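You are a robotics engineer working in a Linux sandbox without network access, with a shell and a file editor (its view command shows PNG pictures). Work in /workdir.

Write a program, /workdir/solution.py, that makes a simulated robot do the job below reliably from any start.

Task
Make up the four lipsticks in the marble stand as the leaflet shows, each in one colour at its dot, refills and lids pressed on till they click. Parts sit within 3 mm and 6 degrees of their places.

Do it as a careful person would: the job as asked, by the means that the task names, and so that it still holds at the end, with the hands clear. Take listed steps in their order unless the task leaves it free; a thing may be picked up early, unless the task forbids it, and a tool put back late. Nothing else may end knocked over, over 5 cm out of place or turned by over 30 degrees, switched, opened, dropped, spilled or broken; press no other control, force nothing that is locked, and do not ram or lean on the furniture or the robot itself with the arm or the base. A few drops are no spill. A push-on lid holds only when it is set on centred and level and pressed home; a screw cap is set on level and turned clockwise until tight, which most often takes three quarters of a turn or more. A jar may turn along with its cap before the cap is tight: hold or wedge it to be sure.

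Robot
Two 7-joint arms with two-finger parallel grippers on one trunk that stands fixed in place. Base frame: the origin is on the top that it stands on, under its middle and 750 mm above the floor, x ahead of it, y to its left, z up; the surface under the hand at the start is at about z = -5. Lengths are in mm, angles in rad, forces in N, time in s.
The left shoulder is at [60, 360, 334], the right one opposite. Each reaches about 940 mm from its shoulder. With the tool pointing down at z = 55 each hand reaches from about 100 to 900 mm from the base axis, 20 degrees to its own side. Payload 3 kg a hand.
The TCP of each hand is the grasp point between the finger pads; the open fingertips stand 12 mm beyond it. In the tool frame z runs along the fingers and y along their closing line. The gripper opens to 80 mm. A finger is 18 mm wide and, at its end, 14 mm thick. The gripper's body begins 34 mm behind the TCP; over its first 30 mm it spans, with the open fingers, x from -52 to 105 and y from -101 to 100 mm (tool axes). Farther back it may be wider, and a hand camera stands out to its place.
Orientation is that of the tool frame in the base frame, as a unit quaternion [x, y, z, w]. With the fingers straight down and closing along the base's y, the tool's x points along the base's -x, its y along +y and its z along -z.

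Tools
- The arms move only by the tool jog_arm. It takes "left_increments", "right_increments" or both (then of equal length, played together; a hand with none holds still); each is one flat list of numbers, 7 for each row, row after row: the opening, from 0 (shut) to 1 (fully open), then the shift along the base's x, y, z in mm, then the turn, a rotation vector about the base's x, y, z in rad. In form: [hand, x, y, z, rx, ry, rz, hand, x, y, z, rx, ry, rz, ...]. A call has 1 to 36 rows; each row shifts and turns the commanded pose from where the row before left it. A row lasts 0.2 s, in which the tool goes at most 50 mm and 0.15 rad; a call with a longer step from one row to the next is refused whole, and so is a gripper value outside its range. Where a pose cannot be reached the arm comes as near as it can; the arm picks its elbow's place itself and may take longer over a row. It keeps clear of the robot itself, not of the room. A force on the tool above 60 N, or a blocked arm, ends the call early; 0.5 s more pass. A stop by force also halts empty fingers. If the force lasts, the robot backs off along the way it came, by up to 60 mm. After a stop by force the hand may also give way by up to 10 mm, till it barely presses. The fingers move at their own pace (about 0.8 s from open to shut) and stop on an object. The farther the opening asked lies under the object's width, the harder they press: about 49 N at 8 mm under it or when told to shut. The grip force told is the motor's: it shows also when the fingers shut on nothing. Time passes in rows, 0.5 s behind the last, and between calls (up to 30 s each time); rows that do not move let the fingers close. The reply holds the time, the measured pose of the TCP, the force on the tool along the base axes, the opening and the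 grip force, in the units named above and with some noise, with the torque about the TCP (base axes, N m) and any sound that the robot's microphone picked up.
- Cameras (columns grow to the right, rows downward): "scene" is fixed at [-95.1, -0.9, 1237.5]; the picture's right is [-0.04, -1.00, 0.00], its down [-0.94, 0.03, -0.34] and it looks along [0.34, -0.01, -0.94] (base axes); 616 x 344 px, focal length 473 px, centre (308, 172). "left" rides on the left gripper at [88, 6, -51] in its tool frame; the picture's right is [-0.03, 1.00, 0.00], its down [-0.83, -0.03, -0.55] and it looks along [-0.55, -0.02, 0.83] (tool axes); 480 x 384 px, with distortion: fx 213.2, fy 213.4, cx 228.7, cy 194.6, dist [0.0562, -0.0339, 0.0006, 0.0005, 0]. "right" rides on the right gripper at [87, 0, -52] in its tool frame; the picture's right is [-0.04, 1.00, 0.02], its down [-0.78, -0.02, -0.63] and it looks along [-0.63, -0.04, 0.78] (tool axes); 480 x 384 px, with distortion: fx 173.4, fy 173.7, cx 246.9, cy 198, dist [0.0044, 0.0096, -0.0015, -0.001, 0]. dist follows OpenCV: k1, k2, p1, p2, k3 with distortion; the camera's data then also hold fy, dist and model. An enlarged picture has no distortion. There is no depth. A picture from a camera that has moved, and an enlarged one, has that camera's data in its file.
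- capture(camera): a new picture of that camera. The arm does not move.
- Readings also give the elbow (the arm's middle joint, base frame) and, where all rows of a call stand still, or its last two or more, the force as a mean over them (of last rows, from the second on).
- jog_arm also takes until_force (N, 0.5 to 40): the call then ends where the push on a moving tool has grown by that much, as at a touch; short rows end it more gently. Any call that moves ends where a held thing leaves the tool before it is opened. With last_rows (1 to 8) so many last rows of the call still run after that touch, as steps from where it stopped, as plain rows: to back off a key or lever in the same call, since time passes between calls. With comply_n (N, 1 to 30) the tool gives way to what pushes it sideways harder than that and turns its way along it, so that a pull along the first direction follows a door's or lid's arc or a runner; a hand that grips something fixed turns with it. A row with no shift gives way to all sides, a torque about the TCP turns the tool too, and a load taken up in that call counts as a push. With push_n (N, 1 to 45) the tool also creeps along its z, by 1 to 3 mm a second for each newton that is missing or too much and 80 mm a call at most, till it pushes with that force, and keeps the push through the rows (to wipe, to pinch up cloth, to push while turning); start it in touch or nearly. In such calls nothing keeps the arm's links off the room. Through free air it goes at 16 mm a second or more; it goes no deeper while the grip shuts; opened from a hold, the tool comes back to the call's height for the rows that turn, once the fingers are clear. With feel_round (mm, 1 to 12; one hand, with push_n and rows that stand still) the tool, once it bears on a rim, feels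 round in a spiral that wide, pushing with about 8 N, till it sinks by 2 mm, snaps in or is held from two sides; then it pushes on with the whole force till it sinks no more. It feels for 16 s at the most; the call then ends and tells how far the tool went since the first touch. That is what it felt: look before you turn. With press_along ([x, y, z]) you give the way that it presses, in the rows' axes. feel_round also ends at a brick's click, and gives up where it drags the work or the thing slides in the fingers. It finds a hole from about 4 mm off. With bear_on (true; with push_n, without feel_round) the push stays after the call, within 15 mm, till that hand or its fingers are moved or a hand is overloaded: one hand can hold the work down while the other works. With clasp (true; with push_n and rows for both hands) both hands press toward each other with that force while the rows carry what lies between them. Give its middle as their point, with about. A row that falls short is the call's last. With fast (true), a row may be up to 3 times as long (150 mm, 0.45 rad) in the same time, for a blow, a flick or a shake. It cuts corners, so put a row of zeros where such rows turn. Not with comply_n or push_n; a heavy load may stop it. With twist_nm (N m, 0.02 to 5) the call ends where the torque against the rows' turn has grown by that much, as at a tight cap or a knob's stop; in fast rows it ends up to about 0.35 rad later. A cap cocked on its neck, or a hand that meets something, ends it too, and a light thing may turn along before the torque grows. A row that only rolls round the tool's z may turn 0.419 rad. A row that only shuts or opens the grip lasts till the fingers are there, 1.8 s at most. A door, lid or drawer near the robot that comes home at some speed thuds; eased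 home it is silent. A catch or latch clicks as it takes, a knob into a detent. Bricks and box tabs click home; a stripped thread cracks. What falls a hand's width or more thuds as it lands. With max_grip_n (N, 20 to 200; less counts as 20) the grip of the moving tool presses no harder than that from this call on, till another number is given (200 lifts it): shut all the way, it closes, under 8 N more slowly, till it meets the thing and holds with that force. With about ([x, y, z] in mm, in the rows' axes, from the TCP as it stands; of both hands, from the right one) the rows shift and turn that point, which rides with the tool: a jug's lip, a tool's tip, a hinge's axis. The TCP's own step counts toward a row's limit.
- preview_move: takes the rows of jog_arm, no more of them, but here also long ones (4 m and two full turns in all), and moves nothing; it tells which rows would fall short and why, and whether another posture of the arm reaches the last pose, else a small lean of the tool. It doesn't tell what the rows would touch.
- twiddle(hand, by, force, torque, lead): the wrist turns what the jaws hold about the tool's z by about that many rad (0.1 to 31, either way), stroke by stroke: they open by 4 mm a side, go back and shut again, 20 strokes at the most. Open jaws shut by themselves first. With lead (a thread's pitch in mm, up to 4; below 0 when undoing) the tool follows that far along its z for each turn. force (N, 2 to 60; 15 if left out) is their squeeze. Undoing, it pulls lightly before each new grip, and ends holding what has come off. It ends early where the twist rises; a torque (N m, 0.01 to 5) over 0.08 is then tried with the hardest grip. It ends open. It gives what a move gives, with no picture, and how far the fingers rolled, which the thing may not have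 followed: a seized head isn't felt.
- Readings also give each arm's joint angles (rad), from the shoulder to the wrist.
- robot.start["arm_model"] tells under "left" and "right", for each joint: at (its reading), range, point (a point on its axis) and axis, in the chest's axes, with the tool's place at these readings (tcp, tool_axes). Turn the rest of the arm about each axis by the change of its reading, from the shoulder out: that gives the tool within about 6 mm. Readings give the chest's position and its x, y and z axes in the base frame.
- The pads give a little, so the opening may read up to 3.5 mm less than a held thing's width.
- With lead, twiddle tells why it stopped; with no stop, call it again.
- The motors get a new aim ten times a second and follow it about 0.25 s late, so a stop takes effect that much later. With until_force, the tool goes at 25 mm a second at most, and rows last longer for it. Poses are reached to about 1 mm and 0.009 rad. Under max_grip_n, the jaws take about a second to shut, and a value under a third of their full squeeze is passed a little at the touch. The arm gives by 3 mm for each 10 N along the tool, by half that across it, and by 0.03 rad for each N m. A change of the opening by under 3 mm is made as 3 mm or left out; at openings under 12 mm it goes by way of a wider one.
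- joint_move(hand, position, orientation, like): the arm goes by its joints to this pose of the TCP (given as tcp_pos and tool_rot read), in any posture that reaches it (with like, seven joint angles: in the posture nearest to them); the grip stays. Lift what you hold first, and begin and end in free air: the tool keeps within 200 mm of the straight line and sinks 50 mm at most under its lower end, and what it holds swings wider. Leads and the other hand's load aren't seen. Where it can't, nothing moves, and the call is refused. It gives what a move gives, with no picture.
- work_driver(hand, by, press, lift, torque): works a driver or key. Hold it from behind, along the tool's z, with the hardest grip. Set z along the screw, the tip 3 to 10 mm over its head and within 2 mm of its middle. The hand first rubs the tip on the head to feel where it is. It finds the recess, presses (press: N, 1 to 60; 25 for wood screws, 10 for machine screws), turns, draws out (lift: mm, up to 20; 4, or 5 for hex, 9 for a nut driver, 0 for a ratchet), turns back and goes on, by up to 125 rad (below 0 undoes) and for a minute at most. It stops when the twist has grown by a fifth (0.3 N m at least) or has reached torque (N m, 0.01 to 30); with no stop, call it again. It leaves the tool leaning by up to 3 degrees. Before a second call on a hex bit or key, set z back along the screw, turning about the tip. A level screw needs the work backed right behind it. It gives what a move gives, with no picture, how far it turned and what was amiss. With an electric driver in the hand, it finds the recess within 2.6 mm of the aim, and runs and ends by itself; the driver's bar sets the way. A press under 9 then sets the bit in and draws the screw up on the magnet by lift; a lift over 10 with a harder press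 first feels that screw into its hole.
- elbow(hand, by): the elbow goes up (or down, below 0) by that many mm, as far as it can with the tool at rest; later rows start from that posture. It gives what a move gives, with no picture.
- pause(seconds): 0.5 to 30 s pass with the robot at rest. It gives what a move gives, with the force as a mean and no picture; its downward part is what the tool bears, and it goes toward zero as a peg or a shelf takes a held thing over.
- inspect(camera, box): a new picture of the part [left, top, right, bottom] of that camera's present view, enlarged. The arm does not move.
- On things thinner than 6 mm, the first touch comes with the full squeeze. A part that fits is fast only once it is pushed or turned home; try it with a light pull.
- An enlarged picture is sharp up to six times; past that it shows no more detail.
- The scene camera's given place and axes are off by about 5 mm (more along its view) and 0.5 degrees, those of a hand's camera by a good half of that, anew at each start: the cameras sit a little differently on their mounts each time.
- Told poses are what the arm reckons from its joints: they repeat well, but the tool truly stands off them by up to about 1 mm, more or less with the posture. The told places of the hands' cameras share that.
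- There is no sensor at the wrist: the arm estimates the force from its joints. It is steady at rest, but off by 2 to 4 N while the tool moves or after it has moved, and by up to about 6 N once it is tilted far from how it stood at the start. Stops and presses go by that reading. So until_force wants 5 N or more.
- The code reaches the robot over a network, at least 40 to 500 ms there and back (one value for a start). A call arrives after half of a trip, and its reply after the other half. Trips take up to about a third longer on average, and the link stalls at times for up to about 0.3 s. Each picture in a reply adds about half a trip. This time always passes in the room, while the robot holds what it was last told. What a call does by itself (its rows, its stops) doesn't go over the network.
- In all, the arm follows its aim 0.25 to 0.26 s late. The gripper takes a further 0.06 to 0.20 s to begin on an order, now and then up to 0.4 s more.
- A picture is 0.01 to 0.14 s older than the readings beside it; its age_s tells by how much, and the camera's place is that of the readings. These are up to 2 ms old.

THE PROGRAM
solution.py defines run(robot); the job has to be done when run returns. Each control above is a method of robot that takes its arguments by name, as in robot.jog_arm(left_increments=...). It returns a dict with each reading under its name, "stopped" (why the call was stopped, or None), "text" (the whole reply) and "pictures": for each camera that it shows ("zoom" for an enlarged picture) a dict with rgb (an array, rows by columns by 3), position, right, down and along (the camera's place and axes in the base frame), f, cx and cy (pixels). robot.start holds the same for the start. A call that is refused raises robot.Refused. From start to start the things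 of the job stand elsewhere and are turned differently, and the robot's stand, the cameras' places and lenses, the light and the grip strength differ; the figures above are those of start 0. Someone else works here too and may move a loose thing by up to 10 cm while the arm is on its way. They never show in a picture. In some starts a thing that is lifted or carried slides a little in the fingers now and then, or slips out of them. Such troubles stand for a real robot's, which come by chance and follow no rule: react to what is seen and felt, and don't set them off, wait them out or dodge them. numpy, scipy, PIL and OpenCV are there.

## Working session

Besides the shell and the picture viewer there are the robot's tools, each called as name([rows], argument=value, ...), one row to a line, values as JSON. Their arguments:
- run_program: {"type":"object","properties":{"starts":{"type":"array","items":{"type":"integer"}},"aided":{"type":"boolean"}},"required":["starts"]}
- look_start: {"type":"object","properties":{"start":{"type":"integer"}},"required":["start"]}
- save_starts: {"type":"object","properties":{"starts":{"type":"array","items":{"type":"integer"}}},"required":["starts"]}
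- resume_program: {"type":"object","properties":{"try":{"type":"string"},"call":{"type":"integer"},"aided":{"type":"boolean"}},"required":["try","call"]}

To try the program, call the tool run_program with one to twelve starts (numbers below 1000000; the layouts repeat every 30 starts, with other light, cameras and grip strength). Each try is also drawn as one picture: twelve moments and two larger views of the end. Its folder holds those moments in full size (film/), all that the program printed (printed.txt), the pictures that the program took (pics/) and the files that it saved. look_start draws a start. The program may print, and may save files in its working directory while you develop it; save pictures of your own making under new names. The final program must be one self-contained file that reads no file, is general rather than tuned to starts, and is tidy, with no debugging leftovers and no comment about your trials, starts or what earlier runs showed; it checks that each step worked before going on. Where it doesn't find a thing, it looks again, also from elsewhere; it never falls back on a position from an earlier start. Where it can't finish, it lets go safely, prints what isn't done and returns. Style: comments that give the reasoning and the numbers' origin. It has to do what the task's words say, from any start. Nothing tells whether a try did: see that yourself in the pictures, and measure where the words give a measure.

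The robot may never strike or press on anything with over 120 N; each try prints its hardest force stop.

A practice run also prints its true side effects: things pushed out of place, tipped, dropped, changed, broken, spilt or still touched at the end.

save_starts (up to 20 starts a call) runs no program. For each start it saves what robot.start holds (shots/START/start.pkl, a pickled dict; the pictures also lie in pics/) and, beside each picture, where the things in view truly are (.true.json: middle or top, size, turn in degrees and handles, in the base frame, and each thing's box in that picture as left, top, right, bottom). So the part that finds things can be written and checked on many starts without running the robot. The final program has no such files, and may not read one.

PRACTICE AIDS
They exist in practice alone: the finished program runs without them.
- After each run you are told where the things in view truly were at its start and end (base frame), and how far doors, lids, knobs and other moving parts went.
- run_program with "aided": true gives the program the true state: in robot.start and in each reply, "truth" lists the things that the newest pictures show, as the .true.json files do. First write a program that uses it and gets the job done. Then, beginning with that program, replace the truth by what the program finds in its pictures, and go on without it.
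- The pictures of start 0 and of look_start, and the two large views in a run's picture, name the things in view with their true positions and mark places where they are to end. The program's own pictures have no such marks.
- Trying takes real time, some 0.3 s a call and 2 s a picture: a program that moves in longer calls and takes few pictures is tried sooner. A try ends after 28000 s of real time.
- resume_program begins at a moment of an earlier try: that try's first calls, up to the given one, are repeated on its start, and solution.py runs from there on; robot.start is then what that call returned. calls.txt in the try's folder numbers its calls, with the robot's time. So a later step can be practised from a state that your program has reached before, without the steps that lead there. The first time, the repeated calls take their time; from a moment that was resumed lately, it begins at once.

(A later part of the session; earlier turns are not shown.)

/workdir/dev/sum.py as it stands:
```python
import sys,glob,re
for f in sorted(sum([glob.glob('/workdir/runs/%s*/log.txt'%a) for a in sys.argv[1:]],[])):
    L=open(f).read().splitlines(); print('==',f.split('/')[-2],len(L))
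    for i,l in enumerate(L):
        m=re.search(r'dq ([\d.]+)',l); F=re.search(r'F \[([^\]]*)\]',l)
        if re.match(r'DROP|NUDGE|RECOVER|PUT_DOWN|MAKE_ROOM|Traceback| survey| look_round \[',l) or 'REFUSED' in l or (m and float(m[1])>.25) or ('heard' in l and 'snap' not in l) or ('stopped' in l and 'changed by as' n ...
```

```bash
cd /workdir/dev; ls; wc -l src/*; python3 sum.py 039
```

```text
P15.pkl
a.png
b.png
base0.py
build.sh
cache_014_start0.pkl
cache_015_start1.pkl
cache_015_start2.pkl
cache_015_start3.pkl
cache_016_start5.pkl
cache_017_start14.pkl
cache_017_start4.pkl
cache_017_start7.pkl
cache_017_start8.pkl
cache_023_start10.pkl
cache_023_start18.pkl
cache_023_start22.pkl
cache_023_start27.pkl
cache_023_start6.pkl
cache_023_start9.pkl
data.py
dbg.py
dbgplan.py
drops.py
e1.py
e2.py
e3.py
e4.py
e5.py
e6.py
e7.py
e8.py
e9.py
ed.py
ends.py
good_035.py
good_038.py
lg.sh
lib.py
m1.py
m2.py
m3.py
mkrooms.py
mock.py
mont.py
p1.py
p2.py
presses.py
reg.py
room_023_start10_-1.pkl
room_023_start18_-1.pkl
room_023_start27_-1.pkl
room_028_start15_60.pkl
rooms.pkl
scenes0.png
scenes1.png
scenes2.png
scenes3.png
scenes4.png
show.py
slides.py
src
sum.py
t1.py
t10.py
t11.py
t12.py
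t13.py
t14.py
t15.py
t16.py
t17.py
t18.py
t19.py
t2.py
t20.py
t21.py
t22.py
t23.py
t24.out
t24.py
t25.py
t26.py
t27.py
t3.py
t30.py
t4.py
t5.py
t6.py
t7.py
t8.py
t9.py
wedge.py
why.py
    14 src/00_head.py
   116 src/10_geometry.py
    79 src/20_kinematics.py
   286 src/30_robot.py
   211 src/40_things.py
   124 src/50_fitting.py
   240 src/60_finding.py
   233 src/70_planning.py
   290 src/75_grasps.py
   278 src/80_eyes.py
   293 src/90_job.py
  2164 total
== 039_start0 1128
27    #31 53s joi r [312.5 -30.1 133. ] F [ 0.4 -0.4  0. ] o 80.0  dq 0.33 
141 DROP orange case [318.7 -14.1  87.3]
146 DROPPED [('case', (320.0, -13.0, 20.0), 0), ('case', (335.0, -57.0, 20.0), 0), ('case', (352.0, -102.0, 20.0), 0), ('case', (354.0, 224.0, 12.0), 0)]
148 RECOVER the orange case has slipped out of the right hand
149  survey
243 PUT_DOWN right
285 DROP orange refill [357.7 -26.5 125.5]
290 DROPPED [('refill', (378.0, -76.0, 3.0), 90), ('refill', (423.0, -17.0, 28.0), 0), ('refill', (423.0, 31.0, 28.0), 0), ('refill', (423.0, 207.0, 3.0), 90)]
292 RECOVER the orange refill has slipped out of the left hand
293  survey
378 DROP red refill [303.5  30.9 118.2]
383 DROPPED [('refill', (303.0, 31.0, 50.0), 0), ('refill', (336.0, -57.0, 48.0), 0), ('refill', (378.0, -76.0, 3.0), 90), ('refill', (423.0, 31.0, 28.0), 0)]
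385 RECOVER the red refill has slipped out of the right hand
386  survey
495 MAKE_ROOM ('refill', 1)
496 NUDGE ('refill', 1)
551 DROP orange refill [332.8 -83.2 128.8]
552    #380 692s jog r [332.8 -83.3 128.7] F [ 1.2 -1.   0.1] o 29.4   heard: thud
556 DROPPED [('refill', (303.0, 31.0, 48.0), 0), ('refill', (336.0, -57.0, 48.0), 0), ('refill', (352.0, -101.0, 48.0), 0), ('refill', (395.0, -84.0, 3.0), 90)]
558 RECOVER the orange refill has slipped out of the right hand
559  survey
585 PUT_DOWN left
631 DROP orange refill [319.9 -12.3 118.4]
636 DROPPED [('refill', (303.0, 31.0, 48.0), 0), ('refill', (314.0, -50.0, 26.0), 90), ('refill', (336.0, -57.0, 48.0), 0), ('refill', (352.0, -101.0, 48.0), 0)]
638 RECOVER the orange refill has slipped out of the right hand
639  survey
662 PUT_DOWN left
704 DROP orange refill [319.5 -12.6 248.8]
705    #506 944s jog r [319.5 -12.6 248.5] F [0.9 0.3 0.7] o 29.2   heard: thud
708 DROPPED [('refill', (303.0, 31.0, 48.0), 0), ('refill', (319.0, -13.0, 50.0), 0), ('refill', (336.0, -57.0, 48.0), 0), ('refill', (352.0, -101.0, 48.0), 0)]
710 RECOVER the orange refill has slipped out of the right hand
711  survey
834 DROP orange lid [343.6 -31.5 155. ]
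835    #583 1085s jog l [343.5 -31.6 154.9] F [ 1.3 -1.6 -0.6] o 35.4   heard: thud
838 DROPPED [('lid', (247.0, -169.0, 6.0), 90), ('lid', (286.0, -307.0, 6.0), 90), ('lid', (386.0, 49.0, 6.0), 90)]
840 RECOVER the orange lid has slipped out of the left hand
841  survey
1070 PUT_DOWN right
== 039_start11 1453
181 DROP red case [311.  107.7 137.7]
186 DROPPED [('case', (311.0, 108.0, 21.0), 0), ('case', (315.0, 60.0, 21.0), 0), ('case', (320.0, 13.0, 21.0), 0), ('case', (324.0, -35.0, 21.0), 0)]
188 RECOVER the red case has slipped out of the right hand
189  survey
254 DROP orange refill [448.7 -90.5 130.5]
255    #175 258s jog r [448.6 -90.5 130.4] F [-3.1  0.5 -2.6] o 25.8   heard: thud
259 DROPPED [('refill', (279.0, -68.0, 4.0), 90), ('refill', (445.0, 174.0, 4.0), 90), ('refill', (474.0, -46.0, 29.0), 0), ('refill', (475.0, 1.0, 29.0), 0)]
261 RECOVER the orange refill has slipped out of the right hand
262  survey
312 DROP orange refill [336.   62.2 142.8]
313    #226 336s jog r [336.1  62.1 142.5] F [-0.9 -0.1 -2.9] o 30.0   heard: thud
317 DROPPED [('refill', (366.0, 65.0, 4.0), 90), ('refill', (445.0, 174.0, 4.0), 90), ('refill', (474.0, -46.0, 29.0), 0), ('refill', (475.0, 1.0, 29.0), 0)]
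319 RECOVER the orange refill has slipped out of the right hand
320  survey
366 DROP pink refill [382.1  71.8 117.5]
371 DROPPED [('refill', (348.0, 57.0, 4.0), 90), ('refill', (362.0, 102.0, 4.0), 90), ('refill', (474.0, -46.0, 29.0), 0), ('refill', (475.0, 1.0, 29.0), 0)]
373 RECOVER the pink refill has slipped out of the left hand
374  survey
413  look_round [354.9  64.9  26.8]
418 RECOVER the pink refill is not where it was
419  survey
514  survey
615  survey
713  survey
751  look_round [351.5  65.5  26.8]
759 RECOVER the pink refill is not where it was
814 RECOVER the stand has been moved
859 DROP red refill [308.9 108.  119.5]
864 DROPPED [('refill', (170.0, 154.0, 4.0), 90), ('refill', (325.0, -35.0, 50.0), 0), ('refill', (348.0, 57.0, 4.0), 90), ('refill', (362.0, 102.0, 4.0), 90)]
866 RECOVER the red refill has slipped out of the right hand
867  survey
894 PUT_DOWN right
915 DROP orange refill [357.2 203.1  83.4]
920 DROPPED [('refill', (170.0, 154.0, 4.0), 90), ('refill', (325.0, -35.0, 50.0), 0), ('refill', (348.0, 57.0, 4.0), 90), ('refill', (350.0, 206.0, 4.0), 90)]
922 RECOVER the orange refill has slipped out of the right hand
923  survey
954 DROP red refill [368.5  50.1 140.5]
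955    #666 1139s jog r [369.   49.5 139.7] F [-0.8 -1.4 -2. ] o 25.6   heard: thud
959 DROPPED [('refill', (325.0, -35.0, 50.0), 0), ('refill', (348.0, 57.0, 4.0), 90), ('refill', (350.0, 206.0, 4.0), 90), ('refill', (438.0, 170.0, 4.0), 90)]
961 RECOVER the red refill has slipped out of the right hand
962  survey
1045 PUT_DOWN left
1126 PUT_DOWN right
== 039_start19 976
101 RECOVER the right hand did not get hold of the pink case
161 DROP orange case [239.5 109.6  98.2]
166 DROPPED [('case', (239.0, 109.0, 8.0), 0), ('case', (314.0, -51.0, 16.0), 0), ('case', (336.0, -9.0, 16.0), 0), ('case', (431.0, 286.0, 8.0), 0)]
168 RECOVER the orange case has slipped out of the right hand
169  survey
230 DROP red case [377.5  77.8  83.5]
235 DROPPED [('case', (314.0, -51.0, 16.0), 0), ('case', (336.0, -9.0, 16.0), 0), ('case', (357.0, 35.0, 16.0), 0), ('case', (378.0, 78.0, 16.0), 0)]
237 RECOVER the red case has slipped out of the right hand
238  survey
268    #182 294s jog r [379.1  73.2  31.5] F [-0.1  1.  -0.2] o 21.1  stopped in row 5 (right hand): it sank and bears again, or is held fro
299 DROP red refill [380.   73.1  88.9]
304 DROPPED [('refill', (380.0, 73.0, 46.0), 0), ('refill', (411.0, -67.0, -1.0), 90), ('refill', (469.0, 153.0, 24.0), 0), ('refill', (482.0, 199.0, 24.0), 0)]
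306 RECOVER the red refill has slipped out of the right hand
307  survey
334 DROP red refill [381.   73.3  89.1]
339 DROPPED [('refill', (380.0, 73.0, 46.0), 0), ('refill', (411.0, -67.0, -1.0), 90), ('refill', (469.0, 153.0, 24.0), 0), ('refill', (482.0, 199.0, 24.0), 0)]
341 RECOVER the red refill has slipped out of the right hand
342  survey
484 DROP purple refill [481.9 199.3 104.2]
489 DROPPED [('refill', (336.0, -12.0, 45.0), 0), ('refill', (380.0, 73.0, 45.0), 0), ('refill', (411.0, -67.0, -1.0), 90), ('refill', (482.0, 199.0, 24.0), 0)]
491 RECOVER the purple refill has slipped out of the left hand
492  survey
563 DROP orange refill [411.3 -67.1  78.7]
568 DROPPED [('refill', (314.0, -54.0, 45.0), 0), ('refill', (336.0, -12.0, 45.0), 0), ('refill', (380.0, 73.0, 45.0), 0), ('refill', (435.0, -110.0, -1.0), 90)]
570 RECOVER the orange refill has slipped out of the right hand
571  survey
602 DROP orange refill [421.5 -90.1  82.4]
607 DROPPED [('refill', (314.0, -54.0, 45.0), 0), ('refill', (336.0, -12.0, 45.0), 0), ('refill', (380.0, 73.0, 45.0), 0), ('refill', (415.0, -68.0, -1.0), 90)]
609 RECOVER the orange refill has slipped out of the right hand
610  survey
676    #447 695s jog r [361.8  26.6  52.5] F [ 0.1  1.9 -0.8] o 15.6  stopped in row 5 (right hand): it sank and bears again, or is held fro
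901 PUT_DOWN left
== 039_start2 1889
246 DROP purple case [340.6 -56.6  94. ]
251 DROPPED [('case', (328.0, 95.0, 25.0), 0), ('case', (331.0, 44.0, 25.0), 0), ('case', (335.0, -6.0, 25.0), 0), ('case', (339.0, -56.0, 25.0), 0)]
253 RECOVER the purple case has slipped out of the right hand
254  survey
335 DROP pink refill [334.5  -6.6 150.7]
339 DROPPED [('refill', (335.0, -6.0, 57.0), 0), ('refill', (380.0, 79.0, 8.0), 90), ('refill', (413.0, -35.0, 8.0), 90), ('refill', (451.0, 31.0, 34.0), 0)]
341 RECOVER the pink refill has slipped out of the left hand
342  survey
434  survey
523  survey
606  survey
755 DROP red refill [381.   79.4  87.3]
760 DROPPED [('refill', (335.0, -8.0, 56.0), 0), ('refill', (338.0, -57.0, 56.0), 0), ('refill', (383.0, 135.0, 8.0), 90), ('refill', (413.0, -35.0, 8.0), 90)]
762 RECOVER the red refill has slipped out of the left hand
763  survey
788 DROP red refill [384.3 159.9  90.9]
793 DROPPED [('refill', (335.0, -8.0, 56.0), 0), ('refill', (338.0, -57.0, 56.0), 0), ('refill', (392.0, 184.0, 8.0), 90), ('refill', (413.0, -35.0, 8.0), 90)]
795 RECOVER the red refill has slipped out of the left hand
796  survey
822 PUT_DOWN right
864    #611 962s joi l [331.5  41.9 131. ] F [-1.4  1.2  0.1] o 16.3  dq 0.27 
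872    #616 970s jog l [332.4  41.8  63.5] F [-3.4  1.1  5. ] o 16.3  stopped in row 5 (left hand): it sank and bears again, or is held from heard: snap
906 PUT_DOWN right
995 PUT_DOWN left
1035    #718 1134s joi r [331.9  42.2 199.2] F [1.  1.6 2. ] o 23.0  dq 0.52 
1091 DROP pink lid [372.  -56.4 142.2]
1092    #755 1187s jog l [371.9 -56.5 142.2] F [-2.  -0.8  0.1] o 35.6   heard: thud
1096 DROPPED [('lid', (332.0, 42.0, 68.0), 0), ('lid', (337.0, -208.0, 11.0), 90), ('lid', (403.0, 72.0, 11.0), 90), ('lid', (464.0, -202.0, 11.0), 90)]
1098 RECOVER the pink lid has slipped out of the left hand
1099  survey
1192 DROP red lid [ 479.8 -202.5   87.1]
1197 DROPPED []
1199 RECOVER the red lid has slipped out of the left hand
1200  survey
1295  survey
1377 PUT_DOWN left
1401 PUT_DOWN left
1425 PUT_DOWN left
1449 PUT_DOWN left
1456 RECOVER no grip leads on
1476 PUT_DOWN left
1500 PUT_DOWN left
1524 PUT_DOWN left
1548 PUT_DOWN left
1555 RECOVER no grip leads on
1580 PUT_DOWN right
1667 PUT_DOWN left
1691 PUT_DOWN left
1715 PUT_DOWN left
1739 PUT_DOWN left
1746 RECOVER no grip leads on
1765 PUT_DOWN left
1787 DROP red lid [ 420.6 -240.6  122.1]
1792 DROPPED [('lid', (332.0, 42.0, 68.0), 0), ('lid', (335.0, -8.0, 68.0), 0), ('lid', (339.0, -58.0, 68.0), 0), ('lid', (417.0, -162.0, 11.0), 90)]
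1794 RECOVER the red lid has slipped out of the left hand
1795  survey
== 039_start21 1155
115  survey
372 DROP red refill [482.9   2.7 108.9]
377 DROPPED [('refill', (331.0, 60.0, 49.0), 0), ('refill', (482.0, 3.0, 29.0), 0), ('refill', (491.0, 49.0, 29.0), 0), ('refill', (499.0, 95.0, 29.0), 0)]
379 RECOVER the red refill has slipped out of the right hand
380  survey
451 DROP pink refill [286.1  64.7 117.9]
456 DROPPED [('refill', (285.0, 65.0, 50.0), 0), ('refill', (331.0, 60.0, 49.0), 0), ('refill', (378.0, 56.0, 49.0), 0), ('refill', (499.0, 95.0, 29.0), 0)]
458 RECOVER the pink refill has slipped out of the right hand
459  survey
765 PUT_DOWN right
813 DROP red lid [378.   56.4 136.9]
818 DROPPED [('lid', (239.0, 71.0, 60.0), 0), ('lid', (285.0, 65.0, 60.0), 0), ('lid', (332.0, 60.0, 60.0), 0), ('lid', (378.0, 56.0, 61.0), 0)]
820 RECOVER the red lid has slipped out of the left hand
821  survey
905  survey
995  survey
1082  survey
```

```bash
cd /workdir/dev; cat src/00* src/30* src/40*
```

```text
"""Make up four lipsticks in the marble stand."""

import collections
import contextlib
import dataclasses
import functools
import itertools
import re

import cv2
import numpy as np
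from scipy import ndimage
from scipy.optimize import least_squares
from scipy.spatial.transform import Rotation


# ---------------------------------------------------------- arms and cameras

FULL_OPENING = 80.0
FINGERTIP = 12.0    # the fingertips stand this far beyond the TCP
PAD_HALF = 9.0      # half a finger's width
THINNEST = 7.0      # a refill's stem is 12 mm or more, and the pads give by up to 3.5
TOUCH = 7.0         # N; the force reading drifts by up to 4 N in a move


class Setback(Exception):
    """A step did not work; the job looks again and goes on from what it sees."""


class Lost(Setback):
    """The room is not as it was thought to be, so all of it has to be looked at again."""


class Blocked(Setback):
    """No grip on a part has room."""


class Picture:
    """An undistorted picture and the pose of its camera."""

    def __init__(self, rgb, f, centre, pose, tool=None, blinds=()):
        self.rgb, self.f, self.centre = rgb, f, np.array(centre, float)
        self.pose, self.tool = pose, tool
        self.blinds = list(blinds)   # boxes of the camera's own gripper
        self.size = np.array(rgb.shape[1::-1])
        self.level = np.percentile(rgb[::8, ::8].max(axis=-1), 65)   # about the table's brightness

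    def project(self, points):
        local = self.pose.local(points)
        return self.centre + self.f * local[..., :2] / np.maximum(local[..., 2:], 1.0)

    def edge(self, points, tangents):
        """Pixels and normals of edge points; the normals point out of an anticlockwise outline."""
        pixels = self.project(points)
        return pixels, unit(self.project(points + 0.01 * tangents) - pixels)[:, ::-1] * [-1, 1]

    def rays(self, pixels):
        flat = (np.asarray(pixels, float) - self.centre) / self.f
        return unit(flat @ self.pose.R[:, :2].T + self.pose.R[:, 2])

    def on_level(self, pixels, z):
        rays = self.rays(pixels)
        return self.pose.p + rays * (z - self.pose.p[2]) / np.minimum(rays[..., 2:], -0.02)

    def pixel_size(self, point):
        """Millimetres per pixel at a point."""
        return max(self.pose.local(point)[2], 1.0) / self.f

    def shows(self, points, border=2):
        pixels = self.project(points)
        seen = np.all((pixels > border) & (pixels < self.size - 1 - border), axis=-1)
        for box in self.blinds:
            seen &= ~box.hides(self.pose.p, points, 0.5)
        return seen

    def sample(self, pixels):
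        """Colours at a grid of pixel places."""
        return cv2.remap(self.rgb, np.float32(pixels), None, cv2.INTER_LINEAR,
                         borderMode=cv2.BORDER_REPLICATE)


class Camera:
    """Takes enlarged pictures, and corrects their told poses by what was measured."""

    def __init__(self, link, name, arm=None):
        self.link, self.name, self.arm = link, name, arm
        self.lens = link.call("capture", camera=name)["pictures"][name]
        self.size = np.array(self.lens["rgb"].shape[1::-1], float)
        self.correction = Pose(np.zeros(3), np.eye(3))
        self.gain = np.ones(3, np.float32)
        self.mounts = []
        self.note_mount(self.lens)

    @staticmethod
    def told(data):
        axes = np.column_stack([data["right"], data["down"], data["along"]])
        return Pose(data["position"], Rotation.from_matrix(axes).as_matrix())

    def note_mount(self, data):
        """The tool's turn is told to 3 digits only, so the mount is a mean over the first pictures."""
        if len(self.mounts) < 9:
            self.mounts.append(self.arm.pose.inverse() @ self.told(data) if self.arm else self.told(data))
            self.mount = Pose(np.mean([m.p for m in self.mounts], axis=0),
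                              Rotation.from_matrix([m.R for m in self.mounts]).mean().as_matrix())

    @property
    def pose(self):
        return (self.arm.pose @ self.mount if self.arm else self.mount) @ self.correction

    def pixels(self, points):
        """Where points lie in the plain view; good enough to aim an enlargement."""
        local = self.pose.local(points)
        return [self.lens["cx"], self.lens["cy"]] + self.lens["f"] * local[..., :2] / np.maximum(local[..., 2:], 1.0)

    def take(self, middle=None, zoom=1.0):
        half = self.size / 2 / np.clip(zoom, 1.0, 6.0)
        middle = half if middle is None else np.clip(middle, half, self.size - half)
        box = [int(round(v)) for v in (*(middle - half), *(middle + half))]
        data = self.link.call("inspect", camera=self.name, box=box)["pictures"]["zoom"]
        self.note_mount(data)
        tool = self.told(data) @ self.mount.inverse() if self.arm else None
        blinds = [b.carried(tool) for b in self.arm.blinds()] if self.arm else []
        # cx and cy count from the picture's corner, array indices from the first pixel's middle.
        return Picture(np.float32(data["rgb"]) * self.gain, data["f"], (data["cx"] - 0.5, data["cy"] - 0.5),
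                       self.told(data) @ self.correction, tool, blinds)

    def look_at(self, *groups):
        """The closest picture that holds all these groups of points."""
        pixels = np.clip(self.pixels(np.vstack(groups)), 0, self.size)
        low, high = pixels.min(axis=0), pixels.max(axis=0)
        return self.take((low + high) / 2, np.min(self.size / (high - low + 1)))

    def tiles(self, places, detail):
        """Overlapping pictures of the places, at about detail mm a pixel."""
        zoom = np.clip(np.linalg.norm(places.mean(axis=0) - self.pose.p) / self.lens["f"] / detail, 1, 6)
        pixels, span = self.pixels(places), self.size / zoom
        low, high = np.clip([pixels.min(axis=0), pixels.max(axis=0)], 0, self.size)
        counts = np.maximum(np.ceil((high - low - span) / (0.94 * span)), 0).astype(int) + 1
        middles = itertools.product(*map(np.linspace, low + span / 2, high - span / 2, counts))
        return [self.take(middle, zoom) for middle in middles if (np.abs(pixels - middle) < span / 2).all(axis=1).any()]

    def balance(self, pictures, places, tint=(1.0, 1.0, 1.0)):
        """Take the colour cast out of these and all later pictures, by places of a known tint."""
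        seen = np.vstack([picture.sample(picture.project(places[None]))[0][picture.shows(places)] for picture in pictures])
        if len(seen):
            cast = (np.median(seen, axis=0) + 1) / tint
            self.gain *= cast.mean() / cast
            for picture in pictures:
                picture.rgb *= cast.mean() / cast


class Link:
    """Calls the robot, keeps its newest readings, and notes when it hears a click."""

    def __init__(self, robot):
        self.robot, self.readings, self.clicked = robot, dict(robot.start), False

    def call(self, control, **arguments):
        try:
            reply = getattr(self.robot, control)(**arguments)
        except self.robot.Refused as refusal:
            raise Setback(f"{control} was refused: {refusal}") from None
        self.readings.update(reply)
        self.clicked |= bool(re.search(r"^heard.*(snap|click)", reply["text"], re.MULTILINE))
        return reply


def finger_boxes(opening):
    """Each finger: its 18 x 14 mm end, and the two steps in which it thickens toward the body."""
    steps = ((PAD_HALF, 0, 14, -6, FINGERTIP), (9.5, 5, 19, -16, -6), (10.5, 8, 27, -34, -16))
    return [Box.between((-x, side * (opening / 2 + inner), back), (x, side * (opening / 2 + outer), front))
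            for side in (-1, 1) for x, inner, outer, back, front in steps]


def as_load(part, tool):
    """A part in the tool's frame after the pads have centred it and, unless it is far askew, swung it into line."""
    load = part.at(tool.inverse() @ part.pose)
    if abs(load.axis[1]) > 0.15:
        return load.at(load.pose.shifted(-load.middle * [0, 1, 0]))
    return load.at(Pose(load.pose.p * [1, 0, 1], frame_about(load.axis * [1, 0, 1])))


class Arm:
    def __init__(self, link, hand):
        self.link, self.hand = link, hand
        self.kinematics = Kinematics(link.readings, hand)
        self.asked_opening = min(self.opening, FULL_OPENING)
        self.camera = Camera(link, hand, self)
        lens = self.camera.mount
        # The body is slim at its front and widens toward the wrist. Its told span in x comes from a
        # small block on one side and, on the other, the camera: a cube behind its lens, on a stalk.
        self.body = [Box.between((-22, -102, -70), (22, 102, -34)),
                     Box.between((-45, -102, -145), (34, 102, -70)),
                     Box.between((-52, -16, -82), (-30, 16, -45)),
                     Box(lens.shifted(-18 * lens.R[:, 2]), (20, 19, 19)),
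                     Box.between((34, lens.p[1] - 9, -108), (85, lens.p[1] + 9, -68))]
        self.body_points = np.vstack([box.edges(12) for box in self.body])
        self.load = None       # the held part, in the tool's frame
        self.aim = self.pose   # the commanded pose, from which rows count

    def reading(self, name):
        return np.array(self.link.readings[f"{self.hand}_{name}"], float)

    @property
    def pose(self):
        return Pose(self.reading("tcp_pos"), Rotation.from_quat(self.reading("tool_rot")).as_matrix())

    @property
    def joints(self):
        return self.reading("joint angles")

    @property
    def opening(self):
        return float(self.reading("opening"))

    @property
    def force(self):
        return self.reading("force")

    @property
    def held(self):
        """The held part where it is in the room."""
        return self.load.at(self.pose @ self.load.pose)

    def blinds(self):
        return finger_boxes(self.opening) + self.body[:1]

    def jog(self, shift, spin, rows, rest=0, **options):
        """Equal rows, then some at rest. True if the call was stopped early."""
        grip = self.asked_opening / FULL_OPENING
        numbers = [grip, *(shift / max(rows, 1)), *(spin / max(rows, 1))] * rows + [grip, 0, 0, 0, 0, 0, 0] * rest
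        reply = self.link.call("jog_arm", **{f"{self.hand}_increments": [float(n) for n in numbers]}, **options)
        # After a touch, the commanded pose lies as far along the rows as the tool got.
        done = (self.pose.p - self.aim.p) @ shift / max(shift @ shift, 1) if reply["stopped"] else 1
        self.aim = Pose(self.aim.p + done * shift, turn(np.clip(done, 0, 1) * spin) @ self.aim.R)
        if "now the measured" in reply["text"]:
            self.aim = self.pose
        return bool(reply["stopped"])

    def line(self, goal, step=20.0, **options):
        """Straight to a pose, step mm a row. True if something stopped it."""
        shift, spin = goal.p - self.aim.p, turn_between(self.aim.R, goal.R)
        rows = max(np.linalg.norm(shift) / step, np.linalg.norm(spin) / 0.1, 1)
        stopped = self.jog(shift, spin, min(int(np.ceil(rows)), 33), **options)
        if not self.pose.near(self.aim, 4, 0.05):   # so that the next move makes up for it
            self.aim = self.pose
        return stopped

    def feel_to(self, goal, step):
        """Slowly toward a pose until something is touched; how many mm were left."""
        way = unit(goal.p - self.pose.p)
        self.line(goal, step, until_force=TOUCH)
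        return (goal.p - self.pose.p) @ way

    def feel_for_hole(self):
        """What is held stands on a rim: let it circle under a light push until it sinks in."""
        if not self.jog(np.zeros(3), np.zeros(3), 0, rest=5, push_n=12, feel_round=4, press_along=[0, 0, -1]):
            self.aim = self.pose.shifted(-2.4 * UP)   # it still pushes with 8 N, and the arm gives 3 mm for 10

    def set_opening(self, opening, squeeze=200):
        self.asked_opening = float(np.clip(opening, 0, FULL_OPENING))
        self.jog(np.zeros(3), np.zeros(3), 0, rest=2, max_grip_n=squeeze)

    def let_go(self, opening):
        opening = min(opening, FULL_OPENING)
        for _ in range(3):   # the fingers can be late in starting
            if abs(self.opening - opening) > 2 or abs(self.asked_opening - opening) > 2:
                self.set_opening(opening)
        self.load = None

    def close_on(self, part, span, squeeze=200):
        """Shut the fingers; if they meet something no wider than the span, the part is the load."""
        for _ in range(3):
            before = self.opening
            self.set_opening(0, squeeze)
            if before - self.opening < 0.5:
                break
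        if THINNEST < self.opening < span + 2:
            self.load = as_load(part, self.pose)

    def take_posture(self, joints):
        """By the joints; where that is refused, along the same way in short straight moves."""
        places, axes, _ = self.kinematics.forward(np.linspace(self.joints, joints, 4)[1:])
        try:
            stopped = self.link.call("joint_move", hand=self.hand, position=places[-1].tolist(), like=joints.tolist(),
                                     orientation=Rotation.from_matrix(axes[-1]).as_quat().tolist())["stopped"]
            self.aim = self.pose if stopped else Pose(places[-1], axes[-1])
        except Setback:
            stopped = any(self.line(Pose(*pose), 30.0) for pose in zip(places, axes))
        self.check_hold()
        if stopped or not self.pose.near(Pose(places[-1], axes[-1]), 10, 0.1):
            raise Setback(f"the {self.hand} arm was held up on its way")

    def check_hold(self):
        if self.load and "left the tool" in self.link.readings["text"]:
            self.jog(np.zeros(3), np.zeros(3), 0, rest=2)   # empty fingers take a moment to shut
        if self.load and self.opening < THINNEST:
            part = self.load
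            self.let_go(FULL_OPENING / 2)
            raise Setback(f"the {part} has slipped out of the {self.hand} hand")


# ------------------------------------------------------------------- things

COLOURS = ("red", "orange", "pink", "purple")
GOLD, BLACK, PLAIN, TINT = 4, 5, 6, 7   # looks; 0 to 3 are the colours, TINT is a part's own
KINDS = ("case", "refill", "lid")       # in the leaflet's order

# The set's proportions, in mm for a hole pitch of 50; its true scale is measured.
# A part is a stack of cones from its foot up: (z, radius, z, radius, look).
SECTIONS = {
    "case": [(0, 11.45, 31.5, 11.45, TINT), (31.5, 11.5, 36, 11.5, GOLD)],
    "refill": [(0, 5.8, 0.8, 6.55, BLACK), (0.8, 6.55, 16, 6.55, BLACK), (16, 8.8, 38.1, 8.8, GOLD),
               (38.1, 8.8, 39, 8.0, GOLD), (39, 6.25, 46, 6.25, TINT), (46, 6.25, 53, 4.9, TINT),
               (53, 4.9, 57, 1.9, TINT)],
    "lid": [(0, 11.45, 0.4, 11.45, TINT), (0.4, 11.5, 3.5, 11.5, GOLD), (3.5, 11.45, 46.3, 11.45, TINT),
            (46.3, 11.45, 48, 9.8, TINT)],
}
BORES = {"case": (36, 7.0), "lid": (0, 9.3)}            # height and radius of the mouth
SEATS = {"case": -15.5, "refill": 4.5, "lid": 20.5}     # a seated part's foot over the stand's top
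ROUND = np.array([heading(a) for a in np.linspace(0, 2 * np.pi, 36, endpoint=False)])


class Part:
    """A case, refill or lid. Its frame is at its foot, with z toward its top."""

    def __init__(self, kind, colour, pose, scale):
        self.kind, self.colour, self.pose, self.scale = kind, colour, pose, scale
        self.sections = np.array(SECTIONS[kind])[:, :4] * scale
        self.length, self.radius = self.sections[-1, 2], self.sections[:, 1].max()

    def __str__(self):
        return f"{COLOURS[self.colour]} {self.kind}"

    def at(self, pose):
        return Part(self.kind, self.colour, pose, self.scale)

    @property
    def key(self):
        return self.kind, self.colour

    @property
    def axis(self):
        return self.pose.R[:, 2]

    @property
    def middle(self):
        return self.pose.p + self.axis * self.length / 2

    def radius_at(self, z):
        return np.interp(z, self.sections[:, ::2].ravel(), self.sections[:, 1::2].ravel())

    def distance(self, points):
        x, y, z = np.moveaxis(self.pose.local(points)[..., None], -2, 0)
        low, r_low, high, r_high = self.sections.T
        out, beyond = np.hypot(x, y) - np.maximum(r_low, r_high), np.maximum(low - z, z - high)
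        return np.where((out > 0) | (beyond > 0), np.hypot(np.maximum(out, 0), np.maximum(beyond, 0)), out).min(axis=-1)

    def surface(self):
        rings = [z * UP + self.radius_at(z) * ROUND[::4] for z in np.linspace(0, self.length, 7)]
        return self.pose.world(np.vstack(rings))

    def hides(self, eye, points, grow=0.0):
        """Which of the points have this part between themselves and the eye."""
        way, far = unit(points - eye), np.linalg.norm(points - eye, axis=-1)
        steps = (way @ (self.middle - eye))[:, None] + np.linspace(-0.5, 0.5, 15) * self.length
        probes = eye + way[:, None] * np.minimum(steps, far[:, None] - 2 - 2 * grow)[..., None]
        return self.distance(probes).min(axis=1) < grow

    def paint(self, picture, corner, shape, sunk=0.0):
        """The looks that the part gives to a window of a picture; -1 beside it. A hole hides sunk mm."""
        canvas = np.full(shape, -1, np.int8)
        eye = self.pose.local(picture.pose.p)[2]

        def fill(rings, look):
            points = np.vstack([max(z, sunk) * UP + radius * ROUND for z, radius in rings])
            sixteenths = np.int32(np.round(16 * (picture.project(self.pose.world(points)) - corner)))
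            cv2.fillConvexPoly(canvas, cv2.convexHull(sixteenths), look, shift=4)

        for k in np.argsort(-np.maximum(self.sections[:, 0] - eye, eye - self.sections[:, 2])):
            fill(self.sections[k].reshape(2, 2), SECTIONS[self.kind][k][4])
        if self.kind in BORES:
            z, radius = np.array(BORES[self.kind]) * self.scale
            if (eye > z) == (z > 0):
                fill([(z, radius)], PLAIN)
        return canvas

    def outline(self, picture):
        """Edge points in the part's frame, their normals in the picture, and the looks behind and ahead."""
        eye = self.pose.local(picture.pose.p)
        rings = np.unique(self.sections.reshape(-1, 2), axis=0)
        points = [z * UP + radius * ROUND for z, radius in rings]
        tangents = [np.cross(UP, ROUND)] * len(rings)
        for (low, r_low, high, r_high), side in itertools.product(self.sections, (-1, 1)):
            slope = (r_high - r_low) / (high - low)
            grazing = (r_low + slope * (eye[2] - low)) / max(np.hypot(*eye[:2]), 1e-6)
            if abs(grazing) < 1:
                out = heading(np.arctan2(eye[1], eye[0]) + side * np.arccos(grazing))
                along = np.arange(1.0, high - low - 0.5, 1.2)[:, None]
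                points.append(low * UP + r_low * out + along * (UP + slope * out))
                tangents.append(0 * along + UP + slope * out)
        points = np.vstack(points)
        pixels, normals = picture.edge(self.pose.world(points), np.vstack(tangents) @ self.pose.R.T)
        canvas = self.paint(picture, (0, 0), picture.rgb.shape[:2])
        looks = [canvas[tuple(np.clip(np.round(pixels + step * normals), 0, picture.size - 1).astype(int).T[::-1])]
                 for step in (-1.8, 1.8)]
        looks = np.column_stack(looks)
        looks[(looks == PLAIN).any(axis=1)] = PLAIN   # the chamfered mouth has no clear edge
        return points, normals, np.where(looks < 0, PLAIN, np.where(looks == TINT, self.colour, looks))


class Stand:
    """The marble stand. Its frame is in the middle of its top, x along the holes, y toward them."""

    SIZE = np.array([220.0, 64.0, 24.0])
    HOLES = np.array([[x, 8.5, 0.0] for x in (-75.0, -25.0, 25.0, 75.0)])
    DOTS = HOLES - [0.0, 27.0, 0.0]
    RING_RADIUS, DOT_RADIUS = 14.5, 6.5

    def __init__(self, pose, scale, colours):
        self.pose, self.scale, self.colours = pose, scale, list(colours)
        self.middle = pose.p
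        self.box = Box(pose.shifted(-UP * self.SIZE[2] * scale / 2), self.SIZE * scale / 2)

    def at(self, pose):
        return Stand(pose, self.scale, self.colours)

    def seat(self, kind, colour):
        """That part as it sits when it is home."""
        foot = (self.HOLES[self.colours.index(colour)] + SEATS[kind] * UP) * self.scale
        return Part(kind, colour, Pose(self.pose.world(foot), self.pose.R), self.scale)

    def outline(self, picture):
        circles = ([(hole, self.RING_RADIUS, GOLD) for hole in self.HOLES]
                   + [(spot, self.DOT_RADIUS, colour) for spot, colour in zip(self.DOTS, self.colours)])
        points = np.vstack([centre + radius * ROUND for centre, radius, _ in circles]) * self.scale
        tangents = np.tile(np.cross(UP, ROUND), (len(circles), 1)) @ self.pose.R.T
        looks = np.repeat([(look, PLAIN) for _, _, look in circles], len(ROUND), axis=0)
        return points, picture.edge(self.pose.world(points), tangents)[1], looks


class Rack:
    """The dark refill rack. Its frame is in its middle, x along it."""

    SIZE = np.array([199.0, 39.0, 19.5])
    FLOORS = np.array([[x, 0.0, -3.8] for x in (-75.0, -25.0, 25.0, 75.0)])

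    def __init__(self, pose, scale):
        self.pose, self.scale, self.middle = pose, scale, pose.p
        self.box = Box(pose, self.SIZE * scale / 2)

    def at(self, pose):
        return Rack(pose, self.scale)

    def outline(self, picture):
        corners = np.array(list(itertools.product((-1, 1), repeat=3))) * self.box.half
        hull = corners[cv2.convexHull(np.float32(picture.project(self.pose.world(corners))),
                                      clockwise=True, returnPoints=False).ravel()]
        sides = [np.linspace(a, b, int(np.linalg.norm(b - a) / 3))[1:-1] for a, b in zip(hull, np.roll(hull, -1, axis=0))]
        points, tangents = np.vstack(sides), np.vstack([np.gradient(side, axis=0) for side in sides])
        normals = picture.edge(self.pose.world(points), tangents @ self.pose.R.T)[1]
        return points, normals, np.tile([BLACK, PLAIN], (len(points), 1))


class Leaflet:
    """The leaflet's board. Its frame is in the middle of its lower edge, x to the right, y away from the robot."""

    LEAN, ASPECT = np.radians(30), 0.73

    def __init__(self, pose, width):
        self.pose, self.width, self.middle = pose, width, pose.p
        face = pose @ Pose(np.zeros(3), turn([-self.LEAN, 0, 0]))
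        self.box = Box.between((-width / 2, 0, 0), (width / 2, 14, self.ASPECT * width)).carried(face)

    def at(self, pose):
        return Leaflet(pose, self.width)

    def outline(self, picture):
        """The lower edge, white over its own shadow."""
        points = np.outer(np.arange(20 - self.width / 2, self.width / 2 - 20, 2), [1, 0, 0])
        normals = picture.edge(self.pose.world(points), -self.pose.R[:, 0])[1]
        return points, normals, np.tile([BLACK, PLAIN], (len(points), 1))


class Room:
    """What is known of the table and the things on it."""

    def __init__(self):
        self.table = -5.0      # as the task tells it, until it is measured
        self.stand = self.rack = self.leaflet = None
        self.loose = {}        # by (kind, colour)
        self.seated = set()    # of (kind, colour)
        self.doubtful = set()  # those of them that clicked, but were not seen in place afterwards

    def tabletop(self):
        """The table is 1200 mm wide, and the leaflet stands at the middle of its far side."""
        return Box.between((-590, -720, -30), (590, 170, 0)).carried(self.leaflet.pose)

    def wall(self):
        """A wall runs along the table's right edge, a little beyond it."""
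        return Box.between((635, -1500, -100), (900, 1000, 2000)).carried(self.leaflet.pose)

    def seated_parts(self):
        return [self.stand.seat(*key) for key in sorted(self.seated)]

    def parts(self, but=()):
        """Loose and seated parts, but for those with the given keys."""
        return [part for part in [*self.loose.values(), *self.seated_parts()] if part.key not in but]

    def blocks(self):
        return [thing.box for thing in (self.stand, self.rack, self.leaflet) if thing]
```

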